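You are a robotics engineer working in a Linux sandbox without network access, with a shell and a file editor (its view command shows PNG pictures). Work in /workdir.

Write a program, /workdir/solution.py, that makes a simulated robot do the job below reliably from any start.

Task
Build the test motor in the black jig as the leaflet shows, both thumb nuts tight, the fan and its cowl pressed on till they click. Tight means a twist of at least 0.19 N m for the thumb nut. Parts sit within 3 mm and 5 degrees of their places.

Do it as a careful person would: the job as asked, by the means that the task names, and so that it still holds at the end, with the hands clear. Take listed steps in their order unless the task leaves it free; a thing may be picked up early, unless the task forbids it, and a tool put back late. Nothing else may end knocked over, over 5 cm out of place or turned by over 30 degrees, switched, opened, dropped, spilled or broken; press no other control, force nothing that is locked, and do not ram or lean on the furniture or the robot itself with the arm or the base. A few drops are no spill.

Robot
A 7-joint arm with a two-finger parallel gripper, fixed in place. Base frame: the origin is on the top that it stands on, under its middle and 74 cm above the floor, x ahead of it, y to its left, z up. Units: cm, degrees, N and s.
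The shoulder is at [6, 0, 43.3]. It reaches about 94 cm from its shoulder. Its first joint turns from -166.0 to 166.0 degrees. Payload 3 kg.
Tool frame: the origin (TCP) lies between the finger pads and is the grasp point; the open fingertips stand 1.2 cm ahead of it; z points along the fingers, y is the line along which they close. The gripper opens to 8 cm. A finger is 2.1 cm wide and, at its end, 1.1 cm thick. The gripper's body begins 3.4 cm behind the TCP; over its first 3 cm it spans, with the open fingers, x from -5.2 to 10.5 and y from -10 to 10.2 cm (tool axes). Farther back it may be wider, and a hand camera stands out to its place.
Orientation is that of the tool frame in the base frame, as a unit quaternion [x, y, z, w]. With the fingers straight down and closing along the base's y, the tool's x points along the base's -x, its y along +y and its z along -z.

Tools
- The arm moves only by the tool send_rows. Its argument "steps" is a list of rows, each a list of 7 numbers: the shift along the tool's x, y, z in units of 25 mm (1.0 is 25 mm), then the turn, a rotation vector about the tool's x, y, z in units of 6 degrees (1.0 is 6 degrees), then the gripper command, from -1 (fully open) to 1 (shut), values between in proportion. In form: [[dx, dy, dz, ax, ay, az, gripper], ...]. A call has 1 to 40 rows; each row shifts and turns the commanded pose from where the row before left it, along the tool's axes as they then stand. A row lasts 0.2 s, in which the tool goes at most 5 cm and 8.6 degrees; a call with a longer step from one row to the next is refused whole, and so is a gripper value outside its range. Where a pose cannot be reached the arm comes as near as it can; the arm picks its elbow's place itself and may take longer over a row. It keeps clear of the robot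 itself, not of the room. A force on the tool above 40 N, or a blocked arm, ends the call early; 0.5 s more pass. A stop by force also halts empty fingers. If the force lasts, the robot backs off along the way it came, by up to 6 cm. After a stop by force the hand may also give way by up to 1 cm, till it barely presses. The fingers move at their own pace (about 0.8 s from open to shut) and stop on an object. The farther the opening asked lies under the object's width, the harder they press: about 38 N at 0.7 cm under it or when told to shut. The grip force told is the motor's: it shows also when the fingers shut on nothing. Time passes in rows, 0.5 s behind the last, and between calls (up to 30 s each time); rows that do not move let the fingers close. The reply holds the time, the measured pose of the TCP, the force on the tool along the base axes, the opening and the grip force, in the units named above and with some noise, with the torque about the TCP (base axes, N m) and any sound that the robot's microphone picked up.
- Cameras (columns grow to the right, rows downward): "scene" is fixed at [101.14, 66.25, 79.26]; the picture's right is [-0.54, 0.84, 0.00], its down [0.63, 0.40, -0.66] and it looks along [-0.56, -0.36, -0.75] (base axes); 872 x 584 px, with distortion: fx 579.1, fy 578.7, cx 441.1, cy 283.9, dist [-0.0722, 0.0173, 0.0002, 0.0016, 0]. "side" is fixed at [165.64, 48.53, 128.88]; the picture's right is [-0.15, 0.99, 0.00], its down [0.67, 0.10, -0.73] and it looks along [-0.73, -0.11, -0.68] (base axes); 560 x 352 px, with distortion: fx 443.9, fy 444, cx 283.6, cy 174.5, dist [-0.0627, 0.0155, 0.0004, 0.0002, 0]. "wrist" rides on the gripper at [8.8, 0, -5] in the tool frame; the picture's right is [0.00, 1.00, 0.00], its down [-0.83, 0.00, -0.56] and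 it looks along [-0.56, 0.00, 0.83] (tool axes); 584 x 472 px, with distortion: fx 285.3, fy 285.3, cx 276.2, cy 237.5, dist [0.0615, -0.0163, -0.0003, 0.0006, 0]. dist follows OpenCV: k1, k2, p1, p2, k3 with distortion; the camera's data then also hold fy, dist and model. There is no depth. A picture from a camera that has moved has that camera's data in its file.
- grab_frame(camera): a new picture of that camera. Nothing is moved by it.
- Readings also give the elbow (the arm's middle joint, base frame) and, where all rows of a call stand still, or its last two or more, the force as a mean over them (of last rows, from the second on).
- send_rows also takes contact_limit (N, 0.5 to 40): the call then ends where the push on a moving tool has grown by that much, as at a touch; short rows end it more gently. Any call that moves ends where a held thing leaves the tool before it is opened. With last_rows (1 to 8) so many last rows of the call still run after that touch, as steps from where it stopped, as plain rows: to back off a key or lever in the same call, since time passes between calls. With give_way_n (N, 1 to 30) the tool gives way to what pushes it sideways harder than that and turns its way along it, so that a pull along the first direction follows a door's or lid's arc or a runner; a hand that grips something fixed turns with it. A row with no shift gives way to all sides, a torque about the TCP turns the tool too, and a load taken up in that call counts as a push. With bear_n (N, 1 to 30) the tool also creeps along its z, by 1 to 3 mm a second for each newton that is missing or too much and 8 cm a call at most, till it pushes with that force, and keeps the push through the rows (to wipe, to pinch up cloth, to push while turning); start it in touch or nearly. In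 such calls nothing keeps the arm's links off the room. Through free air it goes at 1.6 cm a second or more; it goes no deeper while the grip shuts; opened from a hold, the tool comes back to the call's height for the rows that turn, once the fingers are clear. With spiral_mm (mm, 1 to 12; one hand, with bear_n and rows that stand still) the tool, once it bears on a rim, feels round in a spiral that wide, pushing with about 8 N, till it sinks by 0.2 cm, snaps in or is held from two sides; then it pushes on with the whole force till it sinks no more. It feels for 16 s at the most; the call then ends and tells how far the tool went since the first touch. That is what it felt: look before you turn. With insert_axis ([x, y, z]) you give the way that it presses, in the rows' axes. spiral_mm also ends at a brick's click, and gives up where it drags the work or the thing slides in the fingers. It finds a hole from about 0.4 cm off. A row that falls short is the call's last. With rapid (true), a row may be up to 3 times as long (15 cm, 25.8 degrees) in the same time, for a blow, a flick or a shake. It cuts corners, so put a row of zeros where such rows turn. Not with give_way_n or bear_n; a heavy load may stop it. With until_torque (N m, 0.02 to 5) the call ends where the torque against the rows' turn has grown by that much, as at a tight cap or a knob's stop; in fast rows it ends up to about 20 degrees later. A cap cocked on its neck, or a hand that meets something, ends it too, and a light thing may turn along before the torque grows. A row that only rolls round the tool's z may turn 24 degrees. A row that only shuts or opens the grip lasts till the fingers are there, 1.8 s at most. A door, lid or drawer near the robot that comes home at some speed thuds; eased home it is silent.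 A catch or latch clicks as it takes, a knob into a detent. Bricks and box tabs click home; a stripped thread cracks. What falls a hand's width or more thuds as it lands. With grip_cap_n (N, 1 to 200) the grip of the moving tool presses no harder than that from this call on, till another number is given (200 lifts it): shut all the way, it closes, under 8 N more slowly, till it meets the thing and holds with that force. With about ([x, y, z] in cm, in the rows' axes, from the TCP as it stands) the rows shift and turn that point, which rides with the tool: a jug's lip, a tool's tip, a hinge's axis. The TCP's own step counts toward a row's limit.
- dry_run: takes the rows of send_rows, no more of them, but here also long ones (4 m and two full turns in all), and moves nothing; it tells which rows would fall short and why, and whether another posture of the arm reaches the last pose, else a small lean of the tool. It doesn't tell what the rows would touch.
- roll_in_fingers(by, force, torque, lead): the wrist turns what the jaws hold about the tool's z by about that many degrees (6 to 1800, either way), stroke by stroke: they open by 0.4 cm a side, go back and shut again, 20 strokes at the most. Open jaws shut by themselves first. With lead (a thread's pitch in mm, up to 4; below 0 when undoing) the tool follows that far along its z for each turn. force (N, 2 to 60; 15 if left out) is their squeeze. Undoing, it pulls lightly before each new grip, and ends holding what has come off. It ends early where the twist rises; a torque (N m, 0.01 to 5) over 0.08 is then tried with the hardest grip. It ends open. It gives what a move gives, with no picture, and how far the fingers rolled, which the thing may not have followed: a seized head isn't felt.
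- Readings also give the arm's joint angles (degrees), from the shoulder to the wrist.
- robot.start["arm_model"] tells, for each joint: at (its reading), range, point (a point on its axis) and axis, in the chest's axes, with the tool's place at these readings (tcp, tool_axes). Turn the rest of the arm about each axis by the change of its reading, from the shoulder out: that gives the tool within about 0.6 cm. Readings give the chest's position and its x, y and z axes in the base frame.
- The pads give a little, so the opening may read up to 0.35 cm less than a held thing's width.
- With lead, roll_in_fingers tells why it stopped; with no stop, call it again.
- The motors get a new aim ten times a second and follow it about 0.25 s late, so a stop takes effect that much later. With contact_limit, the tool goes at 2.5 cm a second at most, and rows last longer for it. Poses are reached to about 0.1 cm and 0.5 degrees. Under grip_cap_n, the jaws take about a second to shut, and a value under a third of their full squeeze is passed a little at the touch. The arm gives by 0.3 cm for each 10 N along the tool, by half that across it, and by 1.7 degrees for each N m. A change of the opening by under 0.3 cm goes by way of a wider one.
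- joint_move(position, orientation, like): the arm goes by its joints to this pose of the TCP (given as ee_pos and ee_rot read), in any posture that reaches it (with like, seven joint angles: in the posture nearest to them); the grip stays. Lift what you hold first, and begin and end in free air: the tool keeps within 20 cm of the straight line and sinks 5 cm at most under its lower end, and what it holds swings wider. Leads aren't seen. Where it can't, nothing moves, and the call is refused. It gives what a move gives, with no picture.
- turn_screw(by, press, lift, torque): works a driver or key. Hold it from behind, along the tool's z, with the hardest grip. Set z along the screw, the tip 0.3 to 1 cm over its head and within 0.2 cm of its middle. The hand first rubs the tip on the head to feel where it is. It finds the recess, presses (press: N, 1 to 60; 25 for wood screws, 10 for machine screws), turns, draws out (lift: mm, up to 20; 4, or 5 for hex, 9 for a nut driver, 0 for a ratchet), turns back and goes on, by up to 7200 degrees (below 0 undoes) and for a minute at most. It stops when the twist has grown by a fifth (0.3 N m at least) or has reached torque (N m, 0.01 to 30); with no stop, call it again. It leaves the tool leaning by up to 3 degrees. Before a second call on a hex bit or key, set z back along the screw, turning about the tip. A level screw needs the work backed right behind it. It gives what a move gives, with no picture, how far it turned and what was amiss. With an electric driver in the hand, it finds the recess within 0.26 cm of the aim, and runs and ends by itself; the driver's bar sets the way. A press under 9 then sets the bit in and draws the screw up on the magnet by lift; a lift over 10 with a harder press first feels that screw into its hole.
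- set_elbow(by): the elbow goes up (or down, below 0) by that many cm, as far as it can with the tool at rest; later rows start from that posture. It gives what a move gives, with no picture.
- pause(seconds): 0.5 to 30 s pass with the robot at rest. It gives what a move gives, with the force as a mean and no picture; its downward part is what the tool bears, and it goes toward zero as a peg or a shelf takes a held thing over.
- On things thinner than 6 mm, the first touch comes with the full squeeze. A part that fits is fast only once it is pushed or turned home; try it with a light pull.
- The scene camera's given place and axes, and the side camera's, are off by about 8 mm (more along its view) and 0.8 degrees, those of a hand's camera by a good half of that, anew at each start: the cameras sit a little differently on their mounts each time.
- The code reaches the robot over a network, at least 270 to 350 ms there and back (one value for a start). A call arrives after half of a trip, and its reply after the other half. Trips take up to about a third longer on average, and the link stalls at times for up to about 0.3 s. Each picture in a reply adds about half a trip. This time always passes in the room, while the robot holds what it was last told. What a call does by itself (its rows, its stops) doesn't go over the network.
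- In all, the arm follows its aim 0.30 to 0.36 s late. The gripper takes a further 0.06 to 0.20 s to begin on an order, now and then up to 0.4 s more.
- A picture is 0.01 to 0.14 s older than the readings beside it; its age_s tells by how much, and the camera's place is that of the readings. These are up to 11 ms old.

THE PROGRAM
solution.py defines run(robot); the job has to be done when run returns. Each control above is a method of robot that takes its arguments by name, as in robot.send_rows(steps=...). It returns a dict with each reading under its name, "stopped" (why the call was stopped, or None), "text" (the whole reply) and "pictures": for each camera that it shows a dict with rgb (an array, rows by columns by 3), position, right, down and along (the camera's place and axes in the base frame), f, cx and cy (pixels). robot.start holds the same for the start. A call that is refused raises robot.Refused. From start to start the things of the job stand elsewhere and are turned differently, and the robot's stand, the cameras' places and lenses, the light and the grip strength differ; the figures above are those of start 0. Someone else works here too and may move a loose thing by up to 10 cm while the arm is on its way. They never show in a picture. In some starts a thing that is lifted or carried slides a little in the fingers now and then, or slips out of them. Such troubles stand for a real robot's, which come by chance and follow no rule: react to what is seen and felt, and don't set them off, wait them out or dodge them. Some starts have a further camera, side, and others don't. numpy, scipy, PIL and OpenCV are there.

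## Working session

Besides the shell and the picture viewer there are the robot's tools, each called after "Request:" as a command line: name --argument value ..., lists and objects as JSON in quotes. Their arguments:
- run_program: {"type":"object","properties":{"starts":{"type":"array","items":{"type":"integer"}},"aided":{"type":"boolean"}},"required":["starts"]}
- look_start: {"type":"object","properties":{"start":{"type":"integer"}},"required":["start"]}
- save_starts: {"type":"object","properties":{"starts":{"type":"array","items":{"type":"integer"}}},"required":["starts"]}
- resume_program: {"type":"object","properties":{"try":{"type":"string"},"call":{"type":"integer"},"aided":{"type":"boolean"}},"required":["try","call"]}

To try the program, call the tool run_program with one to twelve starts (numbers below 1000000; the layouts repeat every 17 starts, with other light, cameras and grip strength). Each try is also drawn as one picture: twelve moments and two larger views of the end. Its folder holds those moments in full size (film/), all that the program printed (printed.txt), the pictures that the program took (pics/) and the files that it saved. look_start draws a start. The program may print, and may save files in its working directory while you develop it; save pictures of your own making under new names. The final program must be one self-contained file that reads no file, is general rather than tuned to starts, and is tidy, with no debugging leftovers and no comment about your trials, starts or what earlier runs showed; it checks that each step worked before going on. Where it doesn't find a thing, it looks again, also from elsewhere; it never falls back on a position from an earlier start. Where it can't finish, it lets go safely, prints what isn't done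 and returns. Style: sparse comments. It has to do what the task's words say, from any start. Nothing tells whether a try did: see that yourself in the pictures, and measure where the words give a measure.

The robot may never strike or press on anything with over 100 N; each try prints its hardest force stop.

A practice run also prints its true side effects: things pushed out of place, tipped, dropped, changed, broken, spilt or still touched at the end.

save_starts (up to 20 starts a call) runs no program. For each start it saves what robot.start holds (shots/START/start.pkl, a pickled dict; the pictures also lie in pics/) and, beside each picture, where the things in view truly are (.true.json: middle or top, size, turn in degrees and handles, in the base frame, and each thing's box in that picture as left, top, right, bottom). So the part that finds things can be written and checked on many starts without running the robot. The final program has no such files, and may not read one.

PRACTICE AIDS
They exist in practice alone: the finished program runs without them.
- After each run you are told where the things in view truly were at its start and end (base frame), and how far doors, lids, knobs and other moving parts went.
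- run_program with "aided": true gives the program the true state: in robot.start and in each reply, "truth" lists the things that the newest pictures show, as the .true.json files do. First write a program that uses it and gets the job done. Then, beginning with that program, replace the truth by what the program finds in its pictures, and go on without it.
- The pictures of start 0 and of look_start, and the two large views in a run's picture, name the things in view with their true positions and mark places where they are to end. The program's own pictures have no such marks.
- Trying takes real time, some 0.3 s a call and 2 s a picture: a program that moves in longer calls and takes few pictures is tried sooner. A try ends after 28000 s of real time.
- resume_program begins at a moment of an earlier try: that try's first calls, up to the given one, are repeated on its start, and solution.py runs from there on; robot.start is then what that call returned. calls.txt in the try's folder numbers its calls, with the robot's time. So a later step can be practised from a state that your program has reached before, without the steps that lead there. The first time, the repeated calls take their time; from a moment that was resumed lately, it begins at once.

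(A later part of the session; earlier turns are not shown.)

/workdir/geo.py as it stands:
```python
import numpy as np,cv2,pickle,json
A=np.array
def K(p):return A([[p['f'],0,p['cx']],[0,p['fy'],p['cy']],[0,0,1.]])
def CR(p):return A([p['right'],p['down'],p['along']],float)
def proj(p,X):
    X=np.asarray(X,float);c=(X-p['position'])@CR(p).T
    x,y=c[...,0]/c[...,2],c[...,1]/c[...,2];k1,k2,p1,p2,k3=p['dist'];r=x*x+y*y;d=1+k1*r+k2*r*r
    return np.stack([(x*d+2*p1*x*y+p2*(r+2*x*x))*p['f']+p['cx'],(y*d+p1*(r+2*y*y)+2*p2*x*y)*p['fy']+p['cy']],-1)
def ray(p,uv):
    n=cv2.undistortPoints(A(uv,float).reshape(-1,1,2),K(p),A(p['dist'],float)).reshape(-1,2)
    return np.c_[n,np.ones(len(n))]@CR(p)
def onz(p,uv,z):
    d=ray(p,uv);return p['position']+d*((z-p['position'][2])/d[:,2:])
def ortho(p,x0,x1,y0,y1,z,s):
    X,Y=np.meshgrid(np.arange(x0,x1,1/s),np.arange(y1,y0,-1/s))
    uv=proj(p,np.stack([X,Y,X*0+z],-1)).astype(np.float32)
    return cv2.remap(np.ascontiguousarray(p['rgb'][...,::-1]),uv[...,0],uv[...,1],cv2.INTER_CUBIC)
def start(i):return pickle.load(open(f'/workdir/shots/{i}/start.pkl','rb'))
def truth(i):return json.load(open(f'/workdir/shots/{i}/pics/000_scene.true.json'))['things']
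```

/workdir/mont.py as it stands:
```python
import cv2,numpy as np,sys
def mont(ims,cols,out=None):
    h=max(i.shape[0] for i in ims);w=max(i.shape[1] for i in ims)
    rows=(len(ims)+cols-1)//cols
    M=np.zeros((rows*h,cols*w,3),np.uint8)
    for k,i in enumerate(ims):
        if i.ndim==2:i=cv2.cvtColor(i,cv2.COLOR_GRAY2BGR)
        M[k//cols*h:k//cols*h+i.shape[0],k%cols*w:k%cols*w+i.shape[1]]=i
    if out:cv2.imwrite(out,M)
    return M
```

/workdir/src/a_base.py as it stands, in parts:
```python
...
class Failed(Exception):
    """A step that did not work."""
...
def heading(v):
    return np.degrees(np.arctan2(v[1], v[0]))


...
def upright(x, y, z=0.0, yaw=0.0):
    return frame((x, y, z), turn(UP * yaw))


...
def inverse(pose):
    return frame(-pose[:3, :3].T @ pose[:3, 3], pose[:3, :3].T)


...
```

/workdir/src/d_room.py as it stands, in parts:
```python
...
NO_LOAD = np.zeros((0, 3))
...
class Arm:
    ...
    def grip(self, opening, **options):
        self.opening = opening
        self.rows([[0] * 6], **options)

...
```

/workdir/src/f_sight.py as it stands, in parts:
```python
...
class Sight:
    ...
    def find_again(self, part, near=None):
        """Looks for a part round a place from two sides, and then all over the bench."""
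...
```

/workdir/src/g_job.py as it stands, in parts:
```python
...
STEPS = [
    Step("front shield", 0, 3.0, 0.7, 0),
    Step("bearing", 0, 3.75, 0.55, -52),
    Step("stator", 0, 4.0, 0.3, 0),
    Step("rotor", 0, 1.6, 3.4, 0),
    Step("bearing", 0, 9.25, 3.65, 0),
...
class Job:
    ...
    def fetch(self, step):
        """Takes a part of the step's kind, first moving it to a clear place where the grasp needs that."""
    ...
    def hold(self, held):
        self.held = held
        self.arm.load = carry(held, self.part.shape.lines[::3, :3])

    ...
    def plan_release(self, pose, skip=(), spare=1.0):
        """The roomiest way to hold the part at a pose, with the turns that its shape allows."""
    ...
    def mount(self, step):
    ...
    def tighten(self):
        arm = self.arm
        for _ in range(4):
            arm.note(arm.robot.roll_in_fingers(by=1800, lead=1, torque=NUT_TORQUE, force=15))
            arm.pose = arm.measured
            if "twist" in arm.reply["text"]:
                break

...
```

```bash
cd /workdir && cat src/g_job.py src/x_dev.py mk.sh dev.py
```

```text
# ---------------------------------------------------------------- the job

# The leaflet's steps: the part, its seat in the jig (x and the height of its foot),
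# how far above the seat its close fit begins, and the hand's lean.
Step = namedtuple("Step", "kind x z entry lean")
STEPS = [
    Step("front shield", 0, 3.0, 0.7, 0),
    Step("bearing", 0, 3.75, 0.55, -52),
    Step("stator", 0, 4.0, 0.3, 0),
    Step("rotor", 0, 1.6, 3.4, 0),
    Step("bearing", 0, 9.25, 3.65, 0),
    Step("housing", 0, 4.0, 5.0, 0),
    Step("rear shield", 0, 9.9, 3.0, 0),
    Step("nut", STUD, 11.2, 1.2, 0),
    Step("nut", -STUD, 11.2, 1.2, 0),
    Step("fan", 0, 11.6, 1.3, 0),
    Step("cowl", 0, 11.2, 0.5, 0),
]
NUT_TORQUE = 0.27


class Job:
    def __init__(self, robot):
        self.parts = [Thing(step.kind, loose=True) for step in STEPS]
        self.arm = Arm(robot, [*self.parts, Thing("block")])
        self.sight = Sight(self.arm)
        self.motor = []
        self.base = None
        self.part = self.held = self.width = None

    def build(self):
        self.sight.explore()
        self.base = self.sight.bench
        if self.sight.missing():
            raise Failed("not found: " + ", ".join(thing.kind for thing in self.sight.missing()))
        for step in STEPS:
            self.fetch(step)
            self.mount(step)

    def fetch(self, step):
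        """Takes a part of the step's kind, first moving it to a clear place where the grasp needs that."""
        arm = self.arm
        for _ in range(4):
            plans = {part: plan_grasp(arm, part, GRIPS[step.kind][:1], [step.lean])
                     for part in self.parts if part.loose and part.kind == step.kind}
            part = max(plans, key=lambda part: plans[part].gap if plans[part] else -1)
            if plans[part] and plans[part].gap > 0.5:
                if self.pick(part, GRIPS[step.kind][:1], [step.lean]):
                    return
            else:
                plans = {part: plan_grasp(arm, part, GRIPS[step.kind], ANY_LEAN) for part in plans}
                part = max(plans, key=lambda part: plans[part].gap if plans[part] else -1)
                if self.pick(part, GRIPS[step.kind], ANY_LEAN):
                    self.set_down(step.lean)
        raise Failed(f"the {step.kind} could not be taken")

    def pick(self, part, grips, leans):
        """Grips and lifts a part; tells whether that worked."""
        arm, sight = self.arm, self.sight
        view = sight.look_at(part.middle, 28)
        if view:
            sight.review(view, part)
        reach = plan_grasp(arm, part, grips, leans)
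        if not reach:
            return False
        arm.grip(reach.opening)
        arm.travel(reach.above, reach.joints[-1])
        if not sight.review(sight.snap(), part):
            return False
        pose = part.pose @ inverse(reach.held)
        arm.jump(shifted(pose, reach.way))
        if not arm.slide(pose, 0.5, contact_limit=5):
            arm.slide(shifted(pose, reach.way))
            return False
        arm.grip(0)
        if abs(arm.width + 0.12 - reach.width) > 0.3:
            arm.grip(reach.opening)
            arm.slide(shifted(pose, reach.way))
            return False
        self.part, self.width, part.pose = part, reach.width, None
        self.hold(reach.held)
        arm.slide(raised(pose, 0.4), 0.4)
        arm.slide(shifted(arm.pose, reach.way), 1.0)
        return True

    def hold(self, held):
        self.held = held
        self.arm.load = carry(held, self.part.shape.lines[::3, :3])

    def check_hold(self):
        held, support = self.sight.in_hand(self.part, self.held)
        if support > 0.2:
            self.hold(held)

    def plan_release(self, pose, skip=(), spare=1.0):
        """The roomiest way to hold the part at a pose, with the turns that its shape allows."""
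        part = self.part
        part.pose = pose
        poses = [pose @ upright(0, 0, 0, yaw) @ inverse(self.held) for yaw in range(0, 360, part.shape.period or 10)]
        reach = best_reach(self.arm, part, poses, min(self.width + spare, 8), skip)
        part.pose = None
        return reach

    def let_go(self, reach):
        arm, part = self.arm, self.part
        part.pose, arm.load, self.part = arm.pose @ self.held, NO_LOAD, None
        arm.grip(reach.opening)
        arm.slide(shifted(arm.pose, reach.way), 1.0)

    def clear_places(self):
        bench = self.sight.bench
        places = grid(bench @ upright(0, 5), 76, 24, 2.0)
        room = np.minimum(gaps(self.arm.obstacles(), places + UP, 13.0), gaps(self.arm.obstacles(), places + 6.5 * UP, 13.0))
        merit = room - 0.03 * norm(places - self.arm.pose[:3, 3]) - 0.3 * np.maximum(abs(norm(places) - 55) - 14, 0)
        return peaks(spread(places, [heading(bench[:3, 0])]), merit, 6, 6.0)

    def set_down(self, lean=0):
        """Stands the held part on a clear place, from which it can be taken with that lean."""
        arm, part = self.arm, self.part
        self.check_hold()
        options = []
        for place in self.clear_places():
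            for yaw in range(0, part.shape.period or 1, 45):
                reach = self.plan_release(place @ upright(0, 0, 0, yaw), spare=1.5)
                if reach:
                    part.pose = reach.pose @ self.held
                    again = plan_grasp(arm, part, GRIPS[part.kind][:1], [lean])
                    part.pose = None
                    options.append((min(reach.gap, again.gap if again else 0), reach))
            if options and max(gap for gap, _ in options) > 1.2:
                break
        if not options:
            raise Failed(f"no clear place for the {part.kind}")
        reach = max(options, key=lambda option: option[0])[1]
        arm.travel(raised(reach.pose, 2))
        arm.slide(raised(reach.pose, -0.8), 0.15, contact_limit=3)
        self.let_go(reach)

    def mount(self, step):
        arm, part = self.arm, self.part
        seat = self.base @ upright(step.x, 0, step.z)
        reach = self.plan_release(seat, self.motor[:1] if step.lean else (), 0.7 if step.lean else 1.2)
        if not reach:
            raise Failed(f"no room for the hand with the {part.kind}")
        seat = reach.pose @ self.held
        top = max([3.7] + [other.pose[2, 3] + other.shape.height for other in self.motor])
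        arm.travel(raised(reach.pose, top + 1.2 - step.z))
        self.check_hold()
        goal = seat @ inverse(self.held)
        arm.jump(raised(goal, top + 1.2 - step.z))
        arm.slide(raised(goal, step.entry + 0.5), 0.5, contact_limit=5)
        arm.jump(raised(goal, step.entry + 0.5))
        rest = 0.6 * (step.kind == "nut")
        arm.slide(raised(goal, -0.4), 0.25, contact_limit=4)
        if arm.measured[2, 3] - goal[2, 3] > rest + 0.25 and step.kind not in ("fan", "cowl"):
            self.feel_in()
        if step.kind in ("fan", "cowl"):
            arm.slide(raised(goal, -0.8), 0.15, contact_limit=22)
        if step.kind == "nut":
            self.tighten()
        reach.way = UP * (max(top, step.z + part.shape.height) + 3.2 - goal[2, 3])
        self.let_go(reach)
        part.loose, part.pose = False, seat
        self.motor.append(part)
        self.inspect(part, step)

    def feel_in(self):
        arm = self.arm
        arm.rows([[0] * 6] * 3, bear_n=8, spiral_mm=4, insert_axis=(-UP @ arm.pose[:3, :3]).tolist())
        arm.pose = frame(arm.measured[:3, 3], arm.pose[:3, :3])

    def tighten(self):
        arm = self.arm
        for _ in range(4):
            arm.note(arm.robot.roll_in_fingers(by=1800, lead=1, torque=NUT_TORQUE, force=15))
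            arm.pose = arm.measured
            if "twist" in arm.reply["text"]:
                break

    def inspect(self, part, step):
        arm, sight = self.arm, self.sight
        arm.grip(8)
        arm.jump(arm.pose)
        views = [sight.snap()]
        if step.kind == "front shield":
            views += filter(None, [sight.look_at(part.middle, 19, heading(self.base[:3, 0]) + turned, -25) for turned in (-60, 60)])
        pose, support, _ = fit(part.shape, part.pose, views, (0.3, 0.3, 0.6, 3, 3, 3 * bool(part.shape.period)), sight.screens(part), (16, 4, 3, 2))
        if step.kind == "front shield":
            pose, _, _ = fit(part.shape, part.pose, views, (0.3, 0.3, 0, 0, 0, 3), sight.screens(part), (16, 4, 3, 2))
            part.pose = pose
            self.base = raised(pose, -step.z)


def run(robot):
    job = Job(robot)
    try:
        job.build()
    except Failed as trouble:
        print(f"Not done: {trouble}.")


import pickle,builtins,os,re,time,traceback,functools
np.set_printoptions(precision=2,suppress=True,linewidth=200)
_log=open('log.txt','w') if os.path.basename(os.getcwd())!='workdir' else None
_D=dict(n=0,truth=[],job=None,depth=0,t=time.time())
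def log(*a):builtins.print(' '*_D['depth']+' '.join(str(x) for x in a),file=_log,flush=True)
_NAME={'front shield':'front end shield','bearing':'ball bearing','stator':'wound stator','rotor':'motor rotor','housing':'housing ring','rear shield':'rear end shield','nut':'thumb nut','fan':'cooling fan','cowl':'fan cowl'}
def _true(kind,c):
    T=[t for t in _D['truth'] if t['name']==_NAME.get(kind)]
    if not T:return '-'
    t=min(T,key=lambda t:norm(vec(*t['centre'])-c));return f"true-est {vec(*t['centre'])-c} foot {t.get('foot_top_z')} tilt {t.get('tilt')} yaw {t['yaw']}"
def _p(P):return 'None' if P is None else f'{P[:3,3]} yaw {heading(P[:3,0]):.1f} tilt {tilt_of(P):.1f}'
def _d(A,B):
    D=inverse(A)@B;return f'{D[:3,3]} {rotvec(D[:3,:3]).round(1)}'
class _Robot:
    def __init__(self,r):self.r=r;self.start=r.start;self.Refused=r.Refused;self.calls=0
    def __getattr__(self,name):
        def call(**k):
            try:d=getattr(self.r,name)(**k)
            except self.Refused as e:log('!! refused',name,e);raise
            self.calls+=1
            if name=='grab_frame':_D['truth']=d.get('truth') or [];_D['pic']=d['pictures'][k['camera']];return d
            extra=[l[:260] for l in d['text'].split('\n') if not re.match('clock|ee_|contact_f|mean f|torque|grip|joint|elbow|chest|stopped|pict|$',l)]
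            opts={a:b for a,b in k.items() if a not in('steps','position','orientation','like','insert_axis')}
            if extra or d['stopped'] or name=='roll_in_fingers' or 'bear_n' in k:log(f"#{self.calls} {d['clock']:.0f}s",name,opts,vec(*d['ee_pos']),'F',vec(*d['contact_force']),'w',d['grip_width'],(d['stopped'] or '')[:110],*extra)
            return d
        return call
def _wrap(cls,name,before=None,after=None):
    f=getattr(cls,name)
    @functools.wraps(f)
    def g(self,*a,**k):
        if before:log(f"[{name}] #{_D['robot'].calls}",before(self,*a,**k));_D['depth']+=1
        try:r=f(self,*a,**k)
        except Failed as e:
            if before:log('!!',name,type(e).__name__,e)
            raise
        finally:_D['depth']-=bool(before)
        if after:
            m=after(self,r,*a,**k)
            if m:log(name,m)
        return r
    setattr(cls,name,g)
def _snapped(self,v,camera='wrist'):
    _D['n']+=1;v.n=_D['n'];job=_D['job']
    pickle.dump(dict(pic=_D['pic'],pose=self.arm.pose,mount=self.mount,w=self.arm.width,truth=_D['truth'],camera=camera,held=job.part and (job.part.kind,job.held),things=[(t.kind,t.pose,t.loose) for t in self.things]),open(f'v{v.n:03d}.pkl','wb'))
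_wrap(Sight,'snap',after=_snapped)
_wrap(Sight,'calibrate',after=lambda s,r,v:f'{_p(s.bench)} mount {s.mount[:3,3]} views {len(v)}')
_wrap(Sight,'explore',lambda s:'',lambda s,r:f'leaflet {_p(inverse(s.bench)@s.leaflet.pose)} '+' '.join(f'{t.kind}{t.pose[:2,3].round(1)}' for t in s.things if t.loose and t.pose is not None))
def _rec(s,r,p,v):
    if r[0]<.15 or norm(r[1][:3,3]-p.pose[:3,3])>.25 or p is _D.get('target'):return f'v{v.n} {p.kind} merit {r[0]:.2f} moved {r[1][:2,3]-p.pose[:2,3]} '+_true(p.kind,carry(r[1],UP[None]*p.shape.height/2)[0])
_wrap(Sight,'recognise',after=_rec)
_wrap(Sight,'find_again',lambda s,p,*a,**k:p.kind,lambda s,r,p,*a,**k:_p(p.pose))
_wrap(Sight,'in_hand',after=lambda s,r,p,h,*a:f"v{_D['n']} sup {r[1]:.2f} change(tool) {(r[0]-h)[:3,3]} {rotvec(r[0][:3,:3]@h[:3,:3].T).round(1)} w {s.arm.width} "+_true(p.kind,carry(s.arm.pose@r[0],UP[None]*p.shape.height/2)[0]))
def _pick(s,p,g,l):_D['target']=p;return f'{p.kind} {_p(p.pose)} leans {len(l)}'
_wrap(Job,'pick',_pick,lambda s,r,*a:f'{r} w {s.arm.width} lean {180-tilt_of(s.arm.pose):.0f}')
for _n in('set_down','mount','fetch','tighten','feel_in','rake','recover','stand_up','inspect'):
    if hasattr(Job,_n):_wrap(Job,_n,lambda s,*a,**k:' '.join(str(getattr(x,'kind',''))for x in a)+f" {time.time()-_D['t']:.0f}s real")
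_fit=fit
def fit(shape,pose,views,slack,*a,**k):
    r=_fit(shape,pose,views,slack,*a,**k)
    if traceback.extract_stack(limit=2)[0].name in('inspect','seated'):
        kind=[n for n in SHAPES if SHAPES[n] is shape][0];log(f'v{views[0].n} fit sup {r[1]:.2f}',(r[0]-pose)[:3,3],f'tilt {tilt_of(r[0]):.1f}',_true(kind,carry(r[0],UP[None]*shape.height/2)[0]))
    return r
_init=Job.__init__
def _new(self,robot):_D['job']=self;_init(self,robot)
Job.__init__=_new
_run=run
def run(robot):
    _D['robot']=_Robot(robot)
    try:_run(_D['robot'])
    except Exception:log(traceback.format_exc());raise
    log('END',_D['robot'].calls,'calls',f"{time.time()-_D['t']:.0f}s real")
#!/bin/bash
# ./mk.sh -> dev build (logging); ./mk.sh final -> clean build; ./mk.sh extra.py -> dev build + extra
cd /workdir; cat src/a_base.py src/b_see.py src/b_shapes.py src/b_fit.py src/b_find.py src/c_kin.py src/d_room.py src/e_plan.py src/f_sight.py src/g_job.py > solution.py
if [ "$1" != final ]; then cat src/x_dev.py "$@" >> solution.py; fi; python3 -m py_compile solution.py
import pickle,glob,json,time,os
for _f in ('a_base','b_see','b_shapes','b_fit','b_find','c_kin','d_room','e_plan','f_sight','g_job'):exec(open(f'/workdir/src/{_f}.py').read())
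from mont import mont
np.set_printoptions(precision=3,suppress=True,linewidth=170)
NOM=frame((8.6,0,-5.07),np.array([[0,1,0],[-.8266,0,-.5628],[-.5628,0,.8266]]).T)
def nudge(T,x):return T@frame(x[:3],turn(x[3:6]))
def loadv(f,mount=NOM):
    d=pickle.load(open(f,'rb'));v=View(d['pic']);v.hand=d['pose'];v.given=v.pose;v.pose=v.hand@mount;v.truth=d.get('truth');v.name=os.path.basename(f)[:-4]
    for s in(1,-1):
        F=finger_points(d['w']);F=F[F[:,1]*s>0];F=np.vstack([F,F-(0,0,2)])
        cv2.fillConvexPoly(v.free,cv2.convexHull(v.project(carry(v.hand,F)).astype(np.int32)),0)
    v.free=cv2.erode(v.free,np.ones((13,13)))
    return v
def over(v,P,size=420,c=None,r=None):
    u=v.project(P)
    if c is None: c=(u.max(0)+u.min(0))/2;r=(u.max(0)-u.min(0)).max()/2*1.15
    s=size/2/r
    im=cv2.warpAffine(np.ascontiguousarray(v.rgb[...,::-1]),np.array([[-s,0,size/2+s*c[0]],[0,-s,size/2+s*c[1]]]),(size,size),flags=cv2.INTER_CUBIC)
    im=(255*(im/255)**.7).astype(np.uint8)
    for w in (c-u)*s+size/2: cv2.circle(im,(int(w[0]*16),int(w[1]*16)),14,(255,0,255),-1,cv2.LINE_AA,4)
    return im

def rundir(s):return glob.glob(f'/workdir/runs/01[67]_start{s}')[0]
def truth(s):return json.load(open(f'/workdir/shots/{s}/pics/000_scene.true.json'))['things']
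NAMES=['front shield','bearing','stator','rotor','bearing','housing','rear shield','nut','nut','fan','cowl']
LAY=[s for s in range(17) if s!=15]
def bench(s,J):
    c=np.array([t['centre'] for t in truth(s)[:11]]);return J@upright(0,0,0,180*(carry(inverse(J),c)[:,1].mean()<0))
```

```bash
cd /workdir && ls runs/018_start10 runs/018_start10/film runs/018_start15 && cat runs/018_start10/calls.txt | tail -20; cat runs/018_start15/calls.txt | tail -12; cat runs/018_start15/printed.txt
```

```text
runs/018_start10:
calls.txt
film
film.png
log.txt
pics
printed.txt
solution.py
v001.pkl
v002.pkl
v003.pkl
v004.pkl
v005.pkl
v006.pkl
v007.pkl
v008.pkl
v009.pkl
v010.pkl
v011.pkl
v012.pkl
v013.pkl
v014.pkl
v015.pkl
v016.pkl
v017.pkl
v018.pkl
v019.pkl
v020.pkl
v021.pkl
v022.pkl
v023.pkl
v024.pkl
v025.pkl
v026.pkl

runs/018_start10/film:
00_0s.png
01_11s.png
02_23s.png
03_36s.png
04_48s.png
05_60s.png
06_66s.png
07_110s.png
08_124s.png
09_139s.png
10_155s.png
11_173s.png

runs/018_start15:
calls.txt
film
film.png
log.txt
pics
printed.txt
solution.py
v001.pkl
v002.pkl
v003.pkl
v004.pkl
v005.pkl
v006.pkl
v007.pkl
v008.pkl
v009.pkl
v010.pkl
v011.pkl
v012.pkl
v013.pkl
v014.pkl
v015.pkl
v016.pkl
v017.pkl
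v018.pkl
v019.pkl
v020.pkl
v021.pkl
v022.pkl
v023.pkl
v024.pkl
v025.pkl
65 143.1 s joint_move
66 143.4 s grab_frame
67 146.3 s joint_move
68 146.7 s grab_frame
69 150.0 s joint_move
70 150.3 s grab_frame
71 152.6 s send_rows
72 154.9 s joint_move
73 155.2 s grab_frame
74 156.7 s joint_move
75 158.6 s send_rows
76 160.2 s send_rows
77 161.3 s send_rows
78 162.9 s send_rows
79 164.9 s joint_move
80 166.7 s joint_move
81 167.0 s grab_frame
82 168.5 s joint_move
83 171.3 s send_rows
84 172.6 s joint_move
66 143.2 s grab_frame
67 146.7 s joint_move
68 147.1 s grab_frame
69 149.3 s send_rows
70 152.2 s joint_move
71 152.5 s grab_frame
72 153.9 s joint_move
73 155.9 s send_rows
74 157.2 s send_rows
75 158.3 s send_rows
76 159.9 s send_rows
77 161.9 s joint_move
Not done: the part slipped out of the fingers.
```

View /workdir/runs/018_start10/film.png

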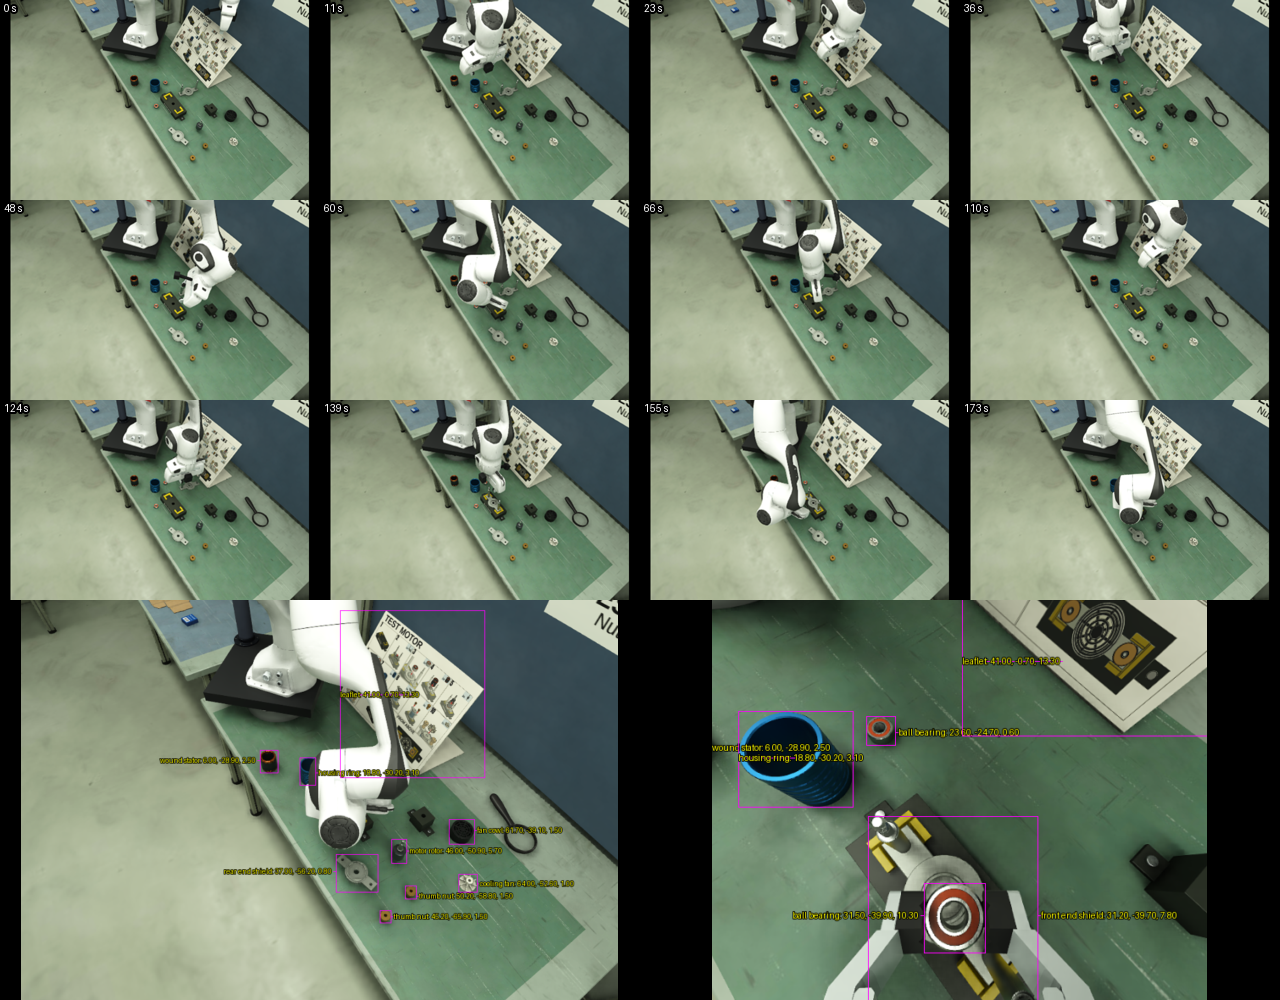

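View /workdir/runs/018_start15/film.png

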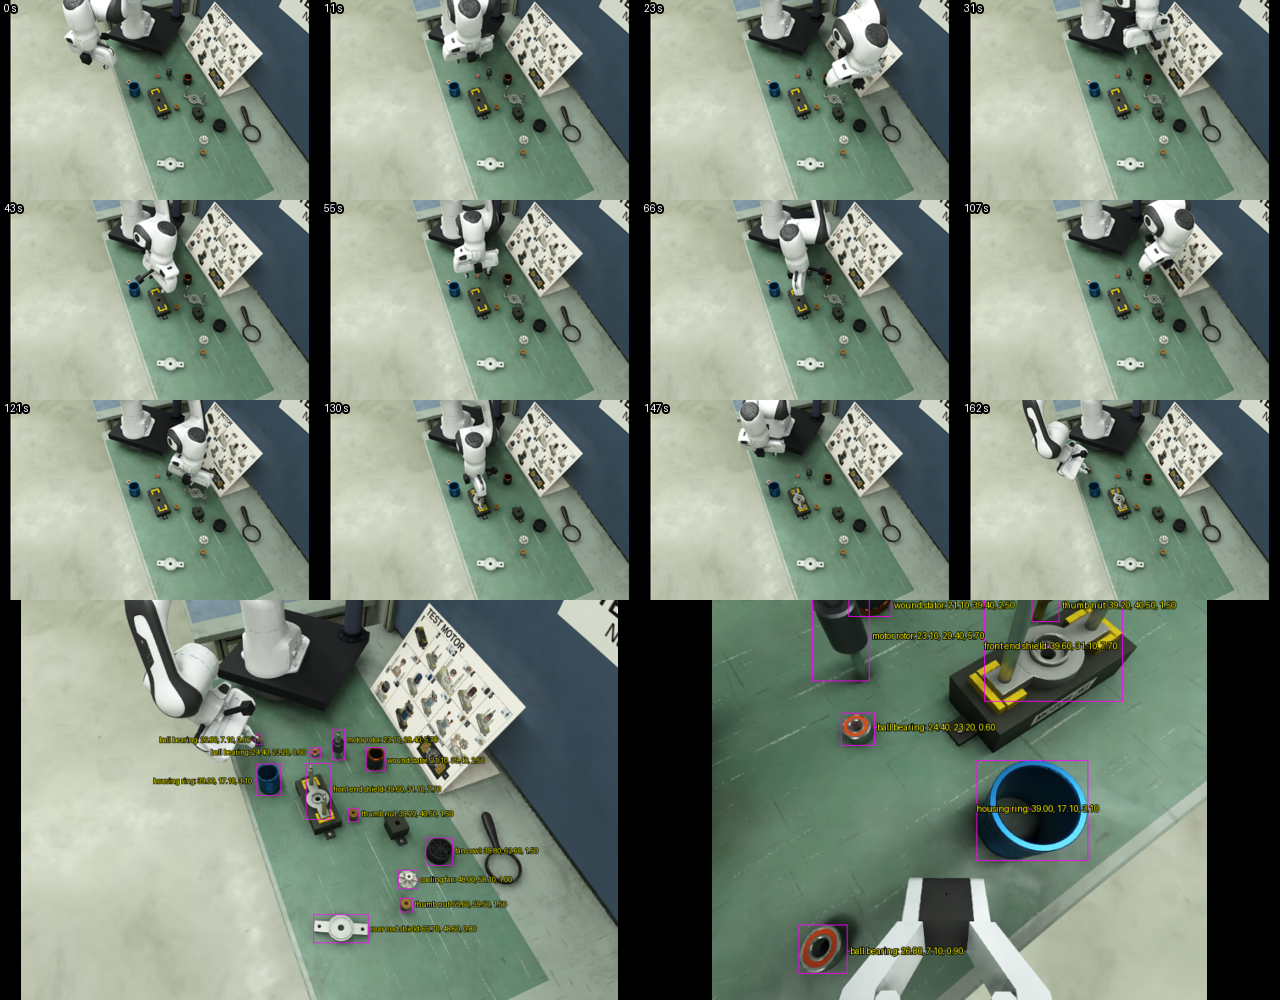

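```bash
cd /workdir && cat t22.py mont.py show.py; ls runs/018_start15/pics | tail; ls v | head -50
```

```text
from dev import *
import geo,sys
cal=pickle.load(open('cal.pkl','rb'))
cal[15]=(upright(39.6,31.11,0,45),NOM)
class R:pass
def world(s):
    J=cal[s][0];B=bench(s,J)
    v=View(geo.start(s)['pictures']['scene'])
    Js=search(SHAPES['jig'],grid(J,10,10,.5),[v],count=1)[1];Bs=Js if Js[:3,0]@B[:3,0]>0 else Js@upright(0,0,0,180)
    L=search(SHAPES['leaflet'],grid(Bs@upright(0,27),60,22,.7),[v],count=2,yaws=heading(B[:3,0])+np.arange(-20,21,4),rest=LEAFLET_LEAN)[1]
    return B,B@inverse(Bs)@L
if not os.path.exists('worlds.pkl'):pickle.dump({s:world(s) for s in range(17)},open('worlds.pkl','wb'))
W=pickle.load(open('worlds.pkl','rb'))
def setup(s):
    B,L=W[s]
    parts=[Thing(n,upright(*t['centre'][:2],0,t['yaw']),True) for t,n in zip(truth(s),NAMES)]
    things=[Thing('stand',np.eye(4)),Thing('jig',B),Thing('jig fittings',B),Thing('block',B@upright(13,15.5)),Thing('leaflet room',L),Thing('wall',B)]+parts
    r=R();r.start={**geo.start(s),**pickle.load(open('armstart.pkl','rb'))};arm=Arm(r,things);arm.hub=B[:3,3]
    return arm,parts,B
SEATS=[(0,3),(0,3.75),(0,4),(0,1.6),(0,9.25),(0,4),(0,9.9),(4.6,11.2),(-4.6,11.2),(0,11.6),(0,11.2)]
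if __name__=='__main__':
  for s in range(17):
    t0=time.time();arm,parts,B=setup(s);out=[]
    lf=[carry(inverse(W[s][1]@inverse(LEAFLET_LEAN)),vec(t['centre']))[0].round(1) for t in truth(s) if t['name']=='leaflet']
    for i,p in enumerate(parts):
        r=plan_grasp(arm,p,GRIPS[p.kind][:1],[-52*(i==1)]);txt='%.1f '%r.gap if r else '- '
        if not r or r.gap<.5:
            r=plan_grasp(arm,p,GRIPS[p.kind],ANY_LEAN);txt+='S%d:%.1f '%(180-tilt_of(r.pose),r.gap) if r else 'NONE '
        p.pose=B@upright(SEATS[i][0],0,SEATS[i][1])
        r=best_reach(arm,p,[p.pose@g for g in hand_poses(GRIPS[p.kind][0],-52*(i==1))],GRIPS[p.kind][0][2]+.6,skip=parts[:1]*(i==1))
        out.append(p.kind[:3]+' '+(txt or 'NONE ')+(('>%.1f'%r.gap if i in(1,5) else '') if r else '>NONE'))
    print(s,' | '.join(out),'%.0fs'%(time.time()-t0))
import cv2,numpy as np,sys
def mont(ims,cols,out=None):
    h=max(i.shape[0] for i in ims);w=max(i.shape[1] for i in ims)
    rows=(len(ims)+cols-1)//cols
    M=np.zeros((rows*h,cols*w,3),np.uint8)
    for k,i in enumerate(ims):
        if i.ndim==2:i=cv2.cvtColor(i,cv2.COLOR_GRAY2BGR)
        M[k//cols*h:k//cols*h+i.shape[0],k%cols*w:k%cols*w+i.shape[1]]=i
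    if out:cv2.imwrite(out,M)
    return M
import sys
from dev import *
ims=[]
d=sys.argv[1]
for n in sys.argv[2:]:
  for f in sorted(glob.glob(f'runs/{d}*/{n}.pkl')):
    v=loadv(f);im=np.ascontiguousarray(v.rgb[::-1,::-1,::-1]);cv2.putText(im,v.name,(5,20),0,.6,(0,255,255),1);ims.append(im)
mont(ims,3,'v/a.png')
079_wrist.json
079_wrist.png
082_wrist.json
082_wrist.png
084_wrist.json
084_wrist.png
087_wrist.json
087_wrist.png
090_wrist.json
090_wrist.png
a.png
b.png
c.png
d.png
e.png
```

```bash
cd /workdir && python3 - <<'E'
import re
p='src/g_job.py';s=open(p).read()
s=s.replace('''        self.part, self.width, part.pose = part, reach.width, None
        self.hold(reach.held)
''','''        if not part.shape.period:
            part.pose = upright(*part.pose[:3, 3], heading(pose[:3, 1]) - 90)
        self.part, self.width = part, reach.width
        self.hold(inverse(pose) @ part.pose)
        part.pose = None
''')
s=s.replace('''    def plan_release(self, pose, skip=(), spare=1.0):''','''    def plan_release(self, pose, skip=(), spare=1.0, yaws=None):''')
s=s.replace('''for yaw in range(0, 360, part.shape.period or 10)]
        reach''','''for yaw in yaws or range(0, 360, part.shape.period or 10)]
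        reach''')
s=s.replace('''        reach = self.plan_release(seat, self.motor[:1] if step.lean else (), 0.7 if step.lean else 1.2)
''','''        if step.lean:
            reach = self.plan_release(seat, self.motor[:1], 0.7, (90, 270))
        else:
            reach = self.plan_release(seat, (), 1.2)
''')
s=s.replace('''        if step.kind == "nut":
            self.tighten()
''','''        if step.kind == "nut":
            if arm.measured[2, 3] - goal[2, 3] > rest + 0.3:
                raise Failed("the nut did not sink")
            self.tighten()
''')
s=s.replace('''        for step in STEPS:
            self.fetch(step)
            self.mount(step)
''','''        for step in STEPS:
            for _ in range(3):
                try:
                    self.fetch(step)
                    self.mount(step)
                    break
                except Slipped:
                    self.recover()

    def recover(self):
        part, self.part, self.arm.load = self.part, None, NO_LOAD
        self.arm.grip(8)
        self.sight.find_again(part, self.arm.pose[:3, 3])
''')
s=s.replace('''            if "twist" in arm.reply["text"]:
                break''','''            if arm.reply["stopped"] or "twist" in arm.reply["text"]:
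                break''')
open(p,'w').write(s)
E
./mk.sh
```

```text
(no output)
```

Request:
run_program --starts '[15,10,1,3]' --aided true

```text
start 15: the program ran to its end; ended at 317 s after 166 calls; force stops 0; side effects: tm bearing1 is still touched; picture: runs/019_start15/film.png
truly, at the start (base frame, cm): front end shield middle [30.2, 46.6, 4.7], turned 86.0 degrees; ball bearing middle [34.7, 11.0, 0.6], turned 113.0 degrees; wound stator middle [21.1, 39.4, 2.5], turned 100.0 degrees; motor rotor middle [23.1, 29.4, 5.7], turned 141.0 degrees; ball bearing middle [24.4, 23.2, 0.6], turned -169.0 degrees; housing ring middle [39.0, 17.1, 3.1], turned 39.0 degrees; rear end shield middle [65.7, 48.6, 0.8], turned -69.0 degrees; thumb nut middle [39.2, 40.5, 1.5], turned 4.0 degrees; thumb nut middle [55.6, 59.5, 1.5], turned -130.0 degrees; cooling fan middle [49.0, 58.1, 1.0], turned -125.0 degrees; fan cowl middle [39.8, 62.6, 1.5], turned 107.0 degrees
truly, at the end (base frame, cm): front end shield middle [39.6, 31.1, 7.7], turned 45.0 degrees; ball bearing middle [39.6, 31.1, 4.4], turned -31.0 degrees; wound stator middle [39.5, 31.1, 6.5], turned 70.0 degrees; motor rotor middle [39.6, 31.1, 7.3], turned 125.0 degrees; ball bearing middle [24.3, 23.2, 3.6], turned -170.0 degrees; housing ring middle [39.0, 17.1, 3.1], turned 39.0 degrees; rear end shield middle [65.7, 48.6, 0.8], turned -69.0 degrees; thumb nut middle [39.2, 40.5, 1.5], turned 4.0 degrees; thumb nut middle [55.6, 59.5, 1.5], turned -130.0 degrees; cooling fan middle [49.0, 58.1, 1.0], turned -125.0 degrees; fan cowl middle [39.8, 62.6, 1.5], turned 107.0 degrees; leaflet middle [2.0, 49.7, 13.3], turned 46.0 degrees
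Not done: a move was refused: it found no way there; nothing moved.

start 10: the program ran to its end; ended at 213 s after 106 calls; force stops 0; side effects: tm stator is still touched; picture: runs/019_start10/film.png
truly, at the start (base frame, cm): front end shield middle [37.7, -27.9, 4.7], turned 34.0 degrees; ball bearing middle [22.3, -41.8, 0.6], turned -124.0 degrees; wound stator middle [6.0, -28.9, 2.5], turned 61.0 degrees; motor rotor middle [46.0, -50.9, 5.7], turned 2.0 degrees; ball bearing middle [23.6, -24.7, 0.6], turned -167.0 degrees; housing ring middle [18.8, -30.2, 3.1], turned -60.0 degrees; rear end shield middle [37.0, -56.2, 0.8], turned -31.0 degrees; thumb nut middle [50.2, -58.8, 1.5], turned 148.0 degrees; thumb nut middle [45.2, -65.9, 1.5], turned 42.0 degrees; cooling fan middle [64.0, -52.6, 1.0], turned 121.0 degrees; fan cowl middle [61.7, -39.1, 1.5], turned -153.0 degrees; leaflet middle [41.0, -0.7, 13.3], turned -47.0 degrees
truly, at the end (base frame, cm): front end shield middle [31.1, -39.6, 7.7], turned -45.0 degrees; ball bearing middle [31.2, -39.6, 4.4], turned -149.0 degrees; wound stator middle [6.1, -28.9, 5.6], turned 61.0 degrees; motor rotor middle [46.0, -50.9, 5.7], turned 2.0 degrees; ball bearing middle [23.6, -24.7, 0.6], turned -167.0 degrees; housing ring middle [18.8, -30.2, 3.1], turned -60.0 degrees; rear end shield middle [37.0, -56.2, 0.8], turned -31.0 degrees; thumb nut middle [50.2, -58.8, 1.5], turned 148.0 degrees; thumb nut middle [45.2, -65.9, 1.5], turned 42.0 degrees; cooling fan middle [64.0, -52.6, 1.0], turned 121.0 degrees; fan cowl middle [61.7, -39.1, 1.5], turned -153.0 degrees; leaflet middle [41.0, -0.7, 13.3], turned -47.0 degrees
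Not done: a move was refused: it found no way there; nothing moved.

start 1: the program ran to its end; ended at 813 s after 297 calls; force stops 0; side effects: tm nut0 is still touched; picture: runs/019_start1/film.png
truly, at the start (base frame, cm): front end shield middle [44.8, 24.9, 4.7], turned 11.0 degrees; ball bearing middle [77.1, 9.7, 0.6], turned 117.0 degrees; wound stator middle [83.5, 28.5, 2.5], turned -19.0 degrees; motor rotor middle [33.3, 7.4, 5.7], turned -26.0 degrees; ball bearing middle [66.2, 28.1, 0.6], turned 92.0 degrees; housing ring middle [86.1, 12.8, 3.1], turned 167.0 degrees; rear end shield middle [62.3, 5.6, 0.8], turned 12.0 degrees; thumb nut middle [23.0, 6.8, 1.5], turned 12.0 degrees; thumb nut middle [34.4, 13.5, 1.5], turned 173.0 degrees; cooling fan middle [17.0, 0.6, 1.0], turned -121.0 degrees; fan cowl middle [29.5, 26.4, 1.5], turned -95.0 degrees; leaflet middle [67.3, -16.5, 13.3], turned 170.0 degrees
truly, at the end (base frame, cm): front end shield middle [50.0, 16.0, 7.7], turned 1.0 degrees; ball bearing middle [50.0, 15.9, 9.8], turned 120.0 degrees; wound stator middle [50.0, 16.0, 6.5], turned 151.0 degrees; motor rotor middle [50.0, 15.9, 7.3], turned -9.0 degrees; ball bearing middle [50.0, 16.0, 4.4], turned -149.0 degrees; housing ring middle [50.1, 15.9, 7.1], turned 49.0 degrees; rear end shield middle [50.0, 15.9, 10.7], turned 1.0 degrees; thumb nut middle [23.0, 6.9, 5.4], turned 12.0 degrees; thumb nut middle [54.6, 16.0, 12.7], turned 145.0 degrees; cooling fan middle [17.0, 0.6, 1.0], turned -121.0 degrees; fan cowl middle [29.5, 26.4, 1.5], turned -95.0 degrees; magnifying glass middle [24.0, -20.0, 0.9], turned 165.0 degrees
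Not done: a move was refused: it found no way there; nothing moved.

start 3: the program ran to its end; ended at 136 s after 57 calls; force stops 0; side effects: tm front is still touched; picture: runs/019_start3/film.png
truly, at the start (base frame, cm): front end shield middle [28.5, -2.7, 4.7], turned -79.0 degrees; ball bearing middle [37.5, -10.5, 0.6], turned 139.0 degrees; wound stator middle [41.9, -4.5, 2.5], turned 180.0 degrees; motor rotor middle [59.6, -11.1, 5.7], turned 75.0 degrees; ball bearing middle [59.6, 25.4, 0.6], turned -4.0 degrees; housing ring middle [45.3, 18.2, 3.1], turned -171.0 degrees; rear end shield middle [74.7, 24.5, 0.8], turned -178.0 degrees; thumb nut middle [90.1, 2.5, 1.5], turned -109.0 degrees; thumb nut middle [50.6, -3.5, 1.5], turned 158.0 degrees; cooling fan middle [72.3, 13.7, 1.0], turned 147.0 degrees; fan cowl middle [69.7, 5.4, 1.5], turned 1.0 degrees; leaflet middle [30.5, 34.4, 13.3], turned 3.0 degrees
truly, at the end (base frame, cm): front end shield middle [28.6, -2.7, 12.7], turned -79.0 degrees; ball bearing middle [37.5, -10.5, 0.6], turned 139.0 degrees; wound stator middle [41.9, -4.5, 2.5], turned 180.0 degrees; motor rotor middle [59.6, -11.1, 5.7], turned 75.0 degrees; ball bearing middle [59.6, 25.4, 0.6], turned -4.0 degrees; housing ring middle [45.3, 18.2, 3.1], turned -171.0 degrees; rear end shield middle [74.7, 24.5, 0.8], turned -178.0 degrees; thumb nut middle [90.1, 2.5, 1.5], turned -109.0 degrees; thumb nut middle [50.6, -3.5, 1.5], turned 158.0 degrees; cooling fan middle [72.3, 13.7, 1.0], turned 147.0 degrees; fan cowl middle [69.7, 5.4, 1.5], turned 1.0 degrees; leaflet middle [30.5, 34.4, 13.3], turned 3.0 degrees
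Not done: a move was refused: it found no way there; nothing moved.
```

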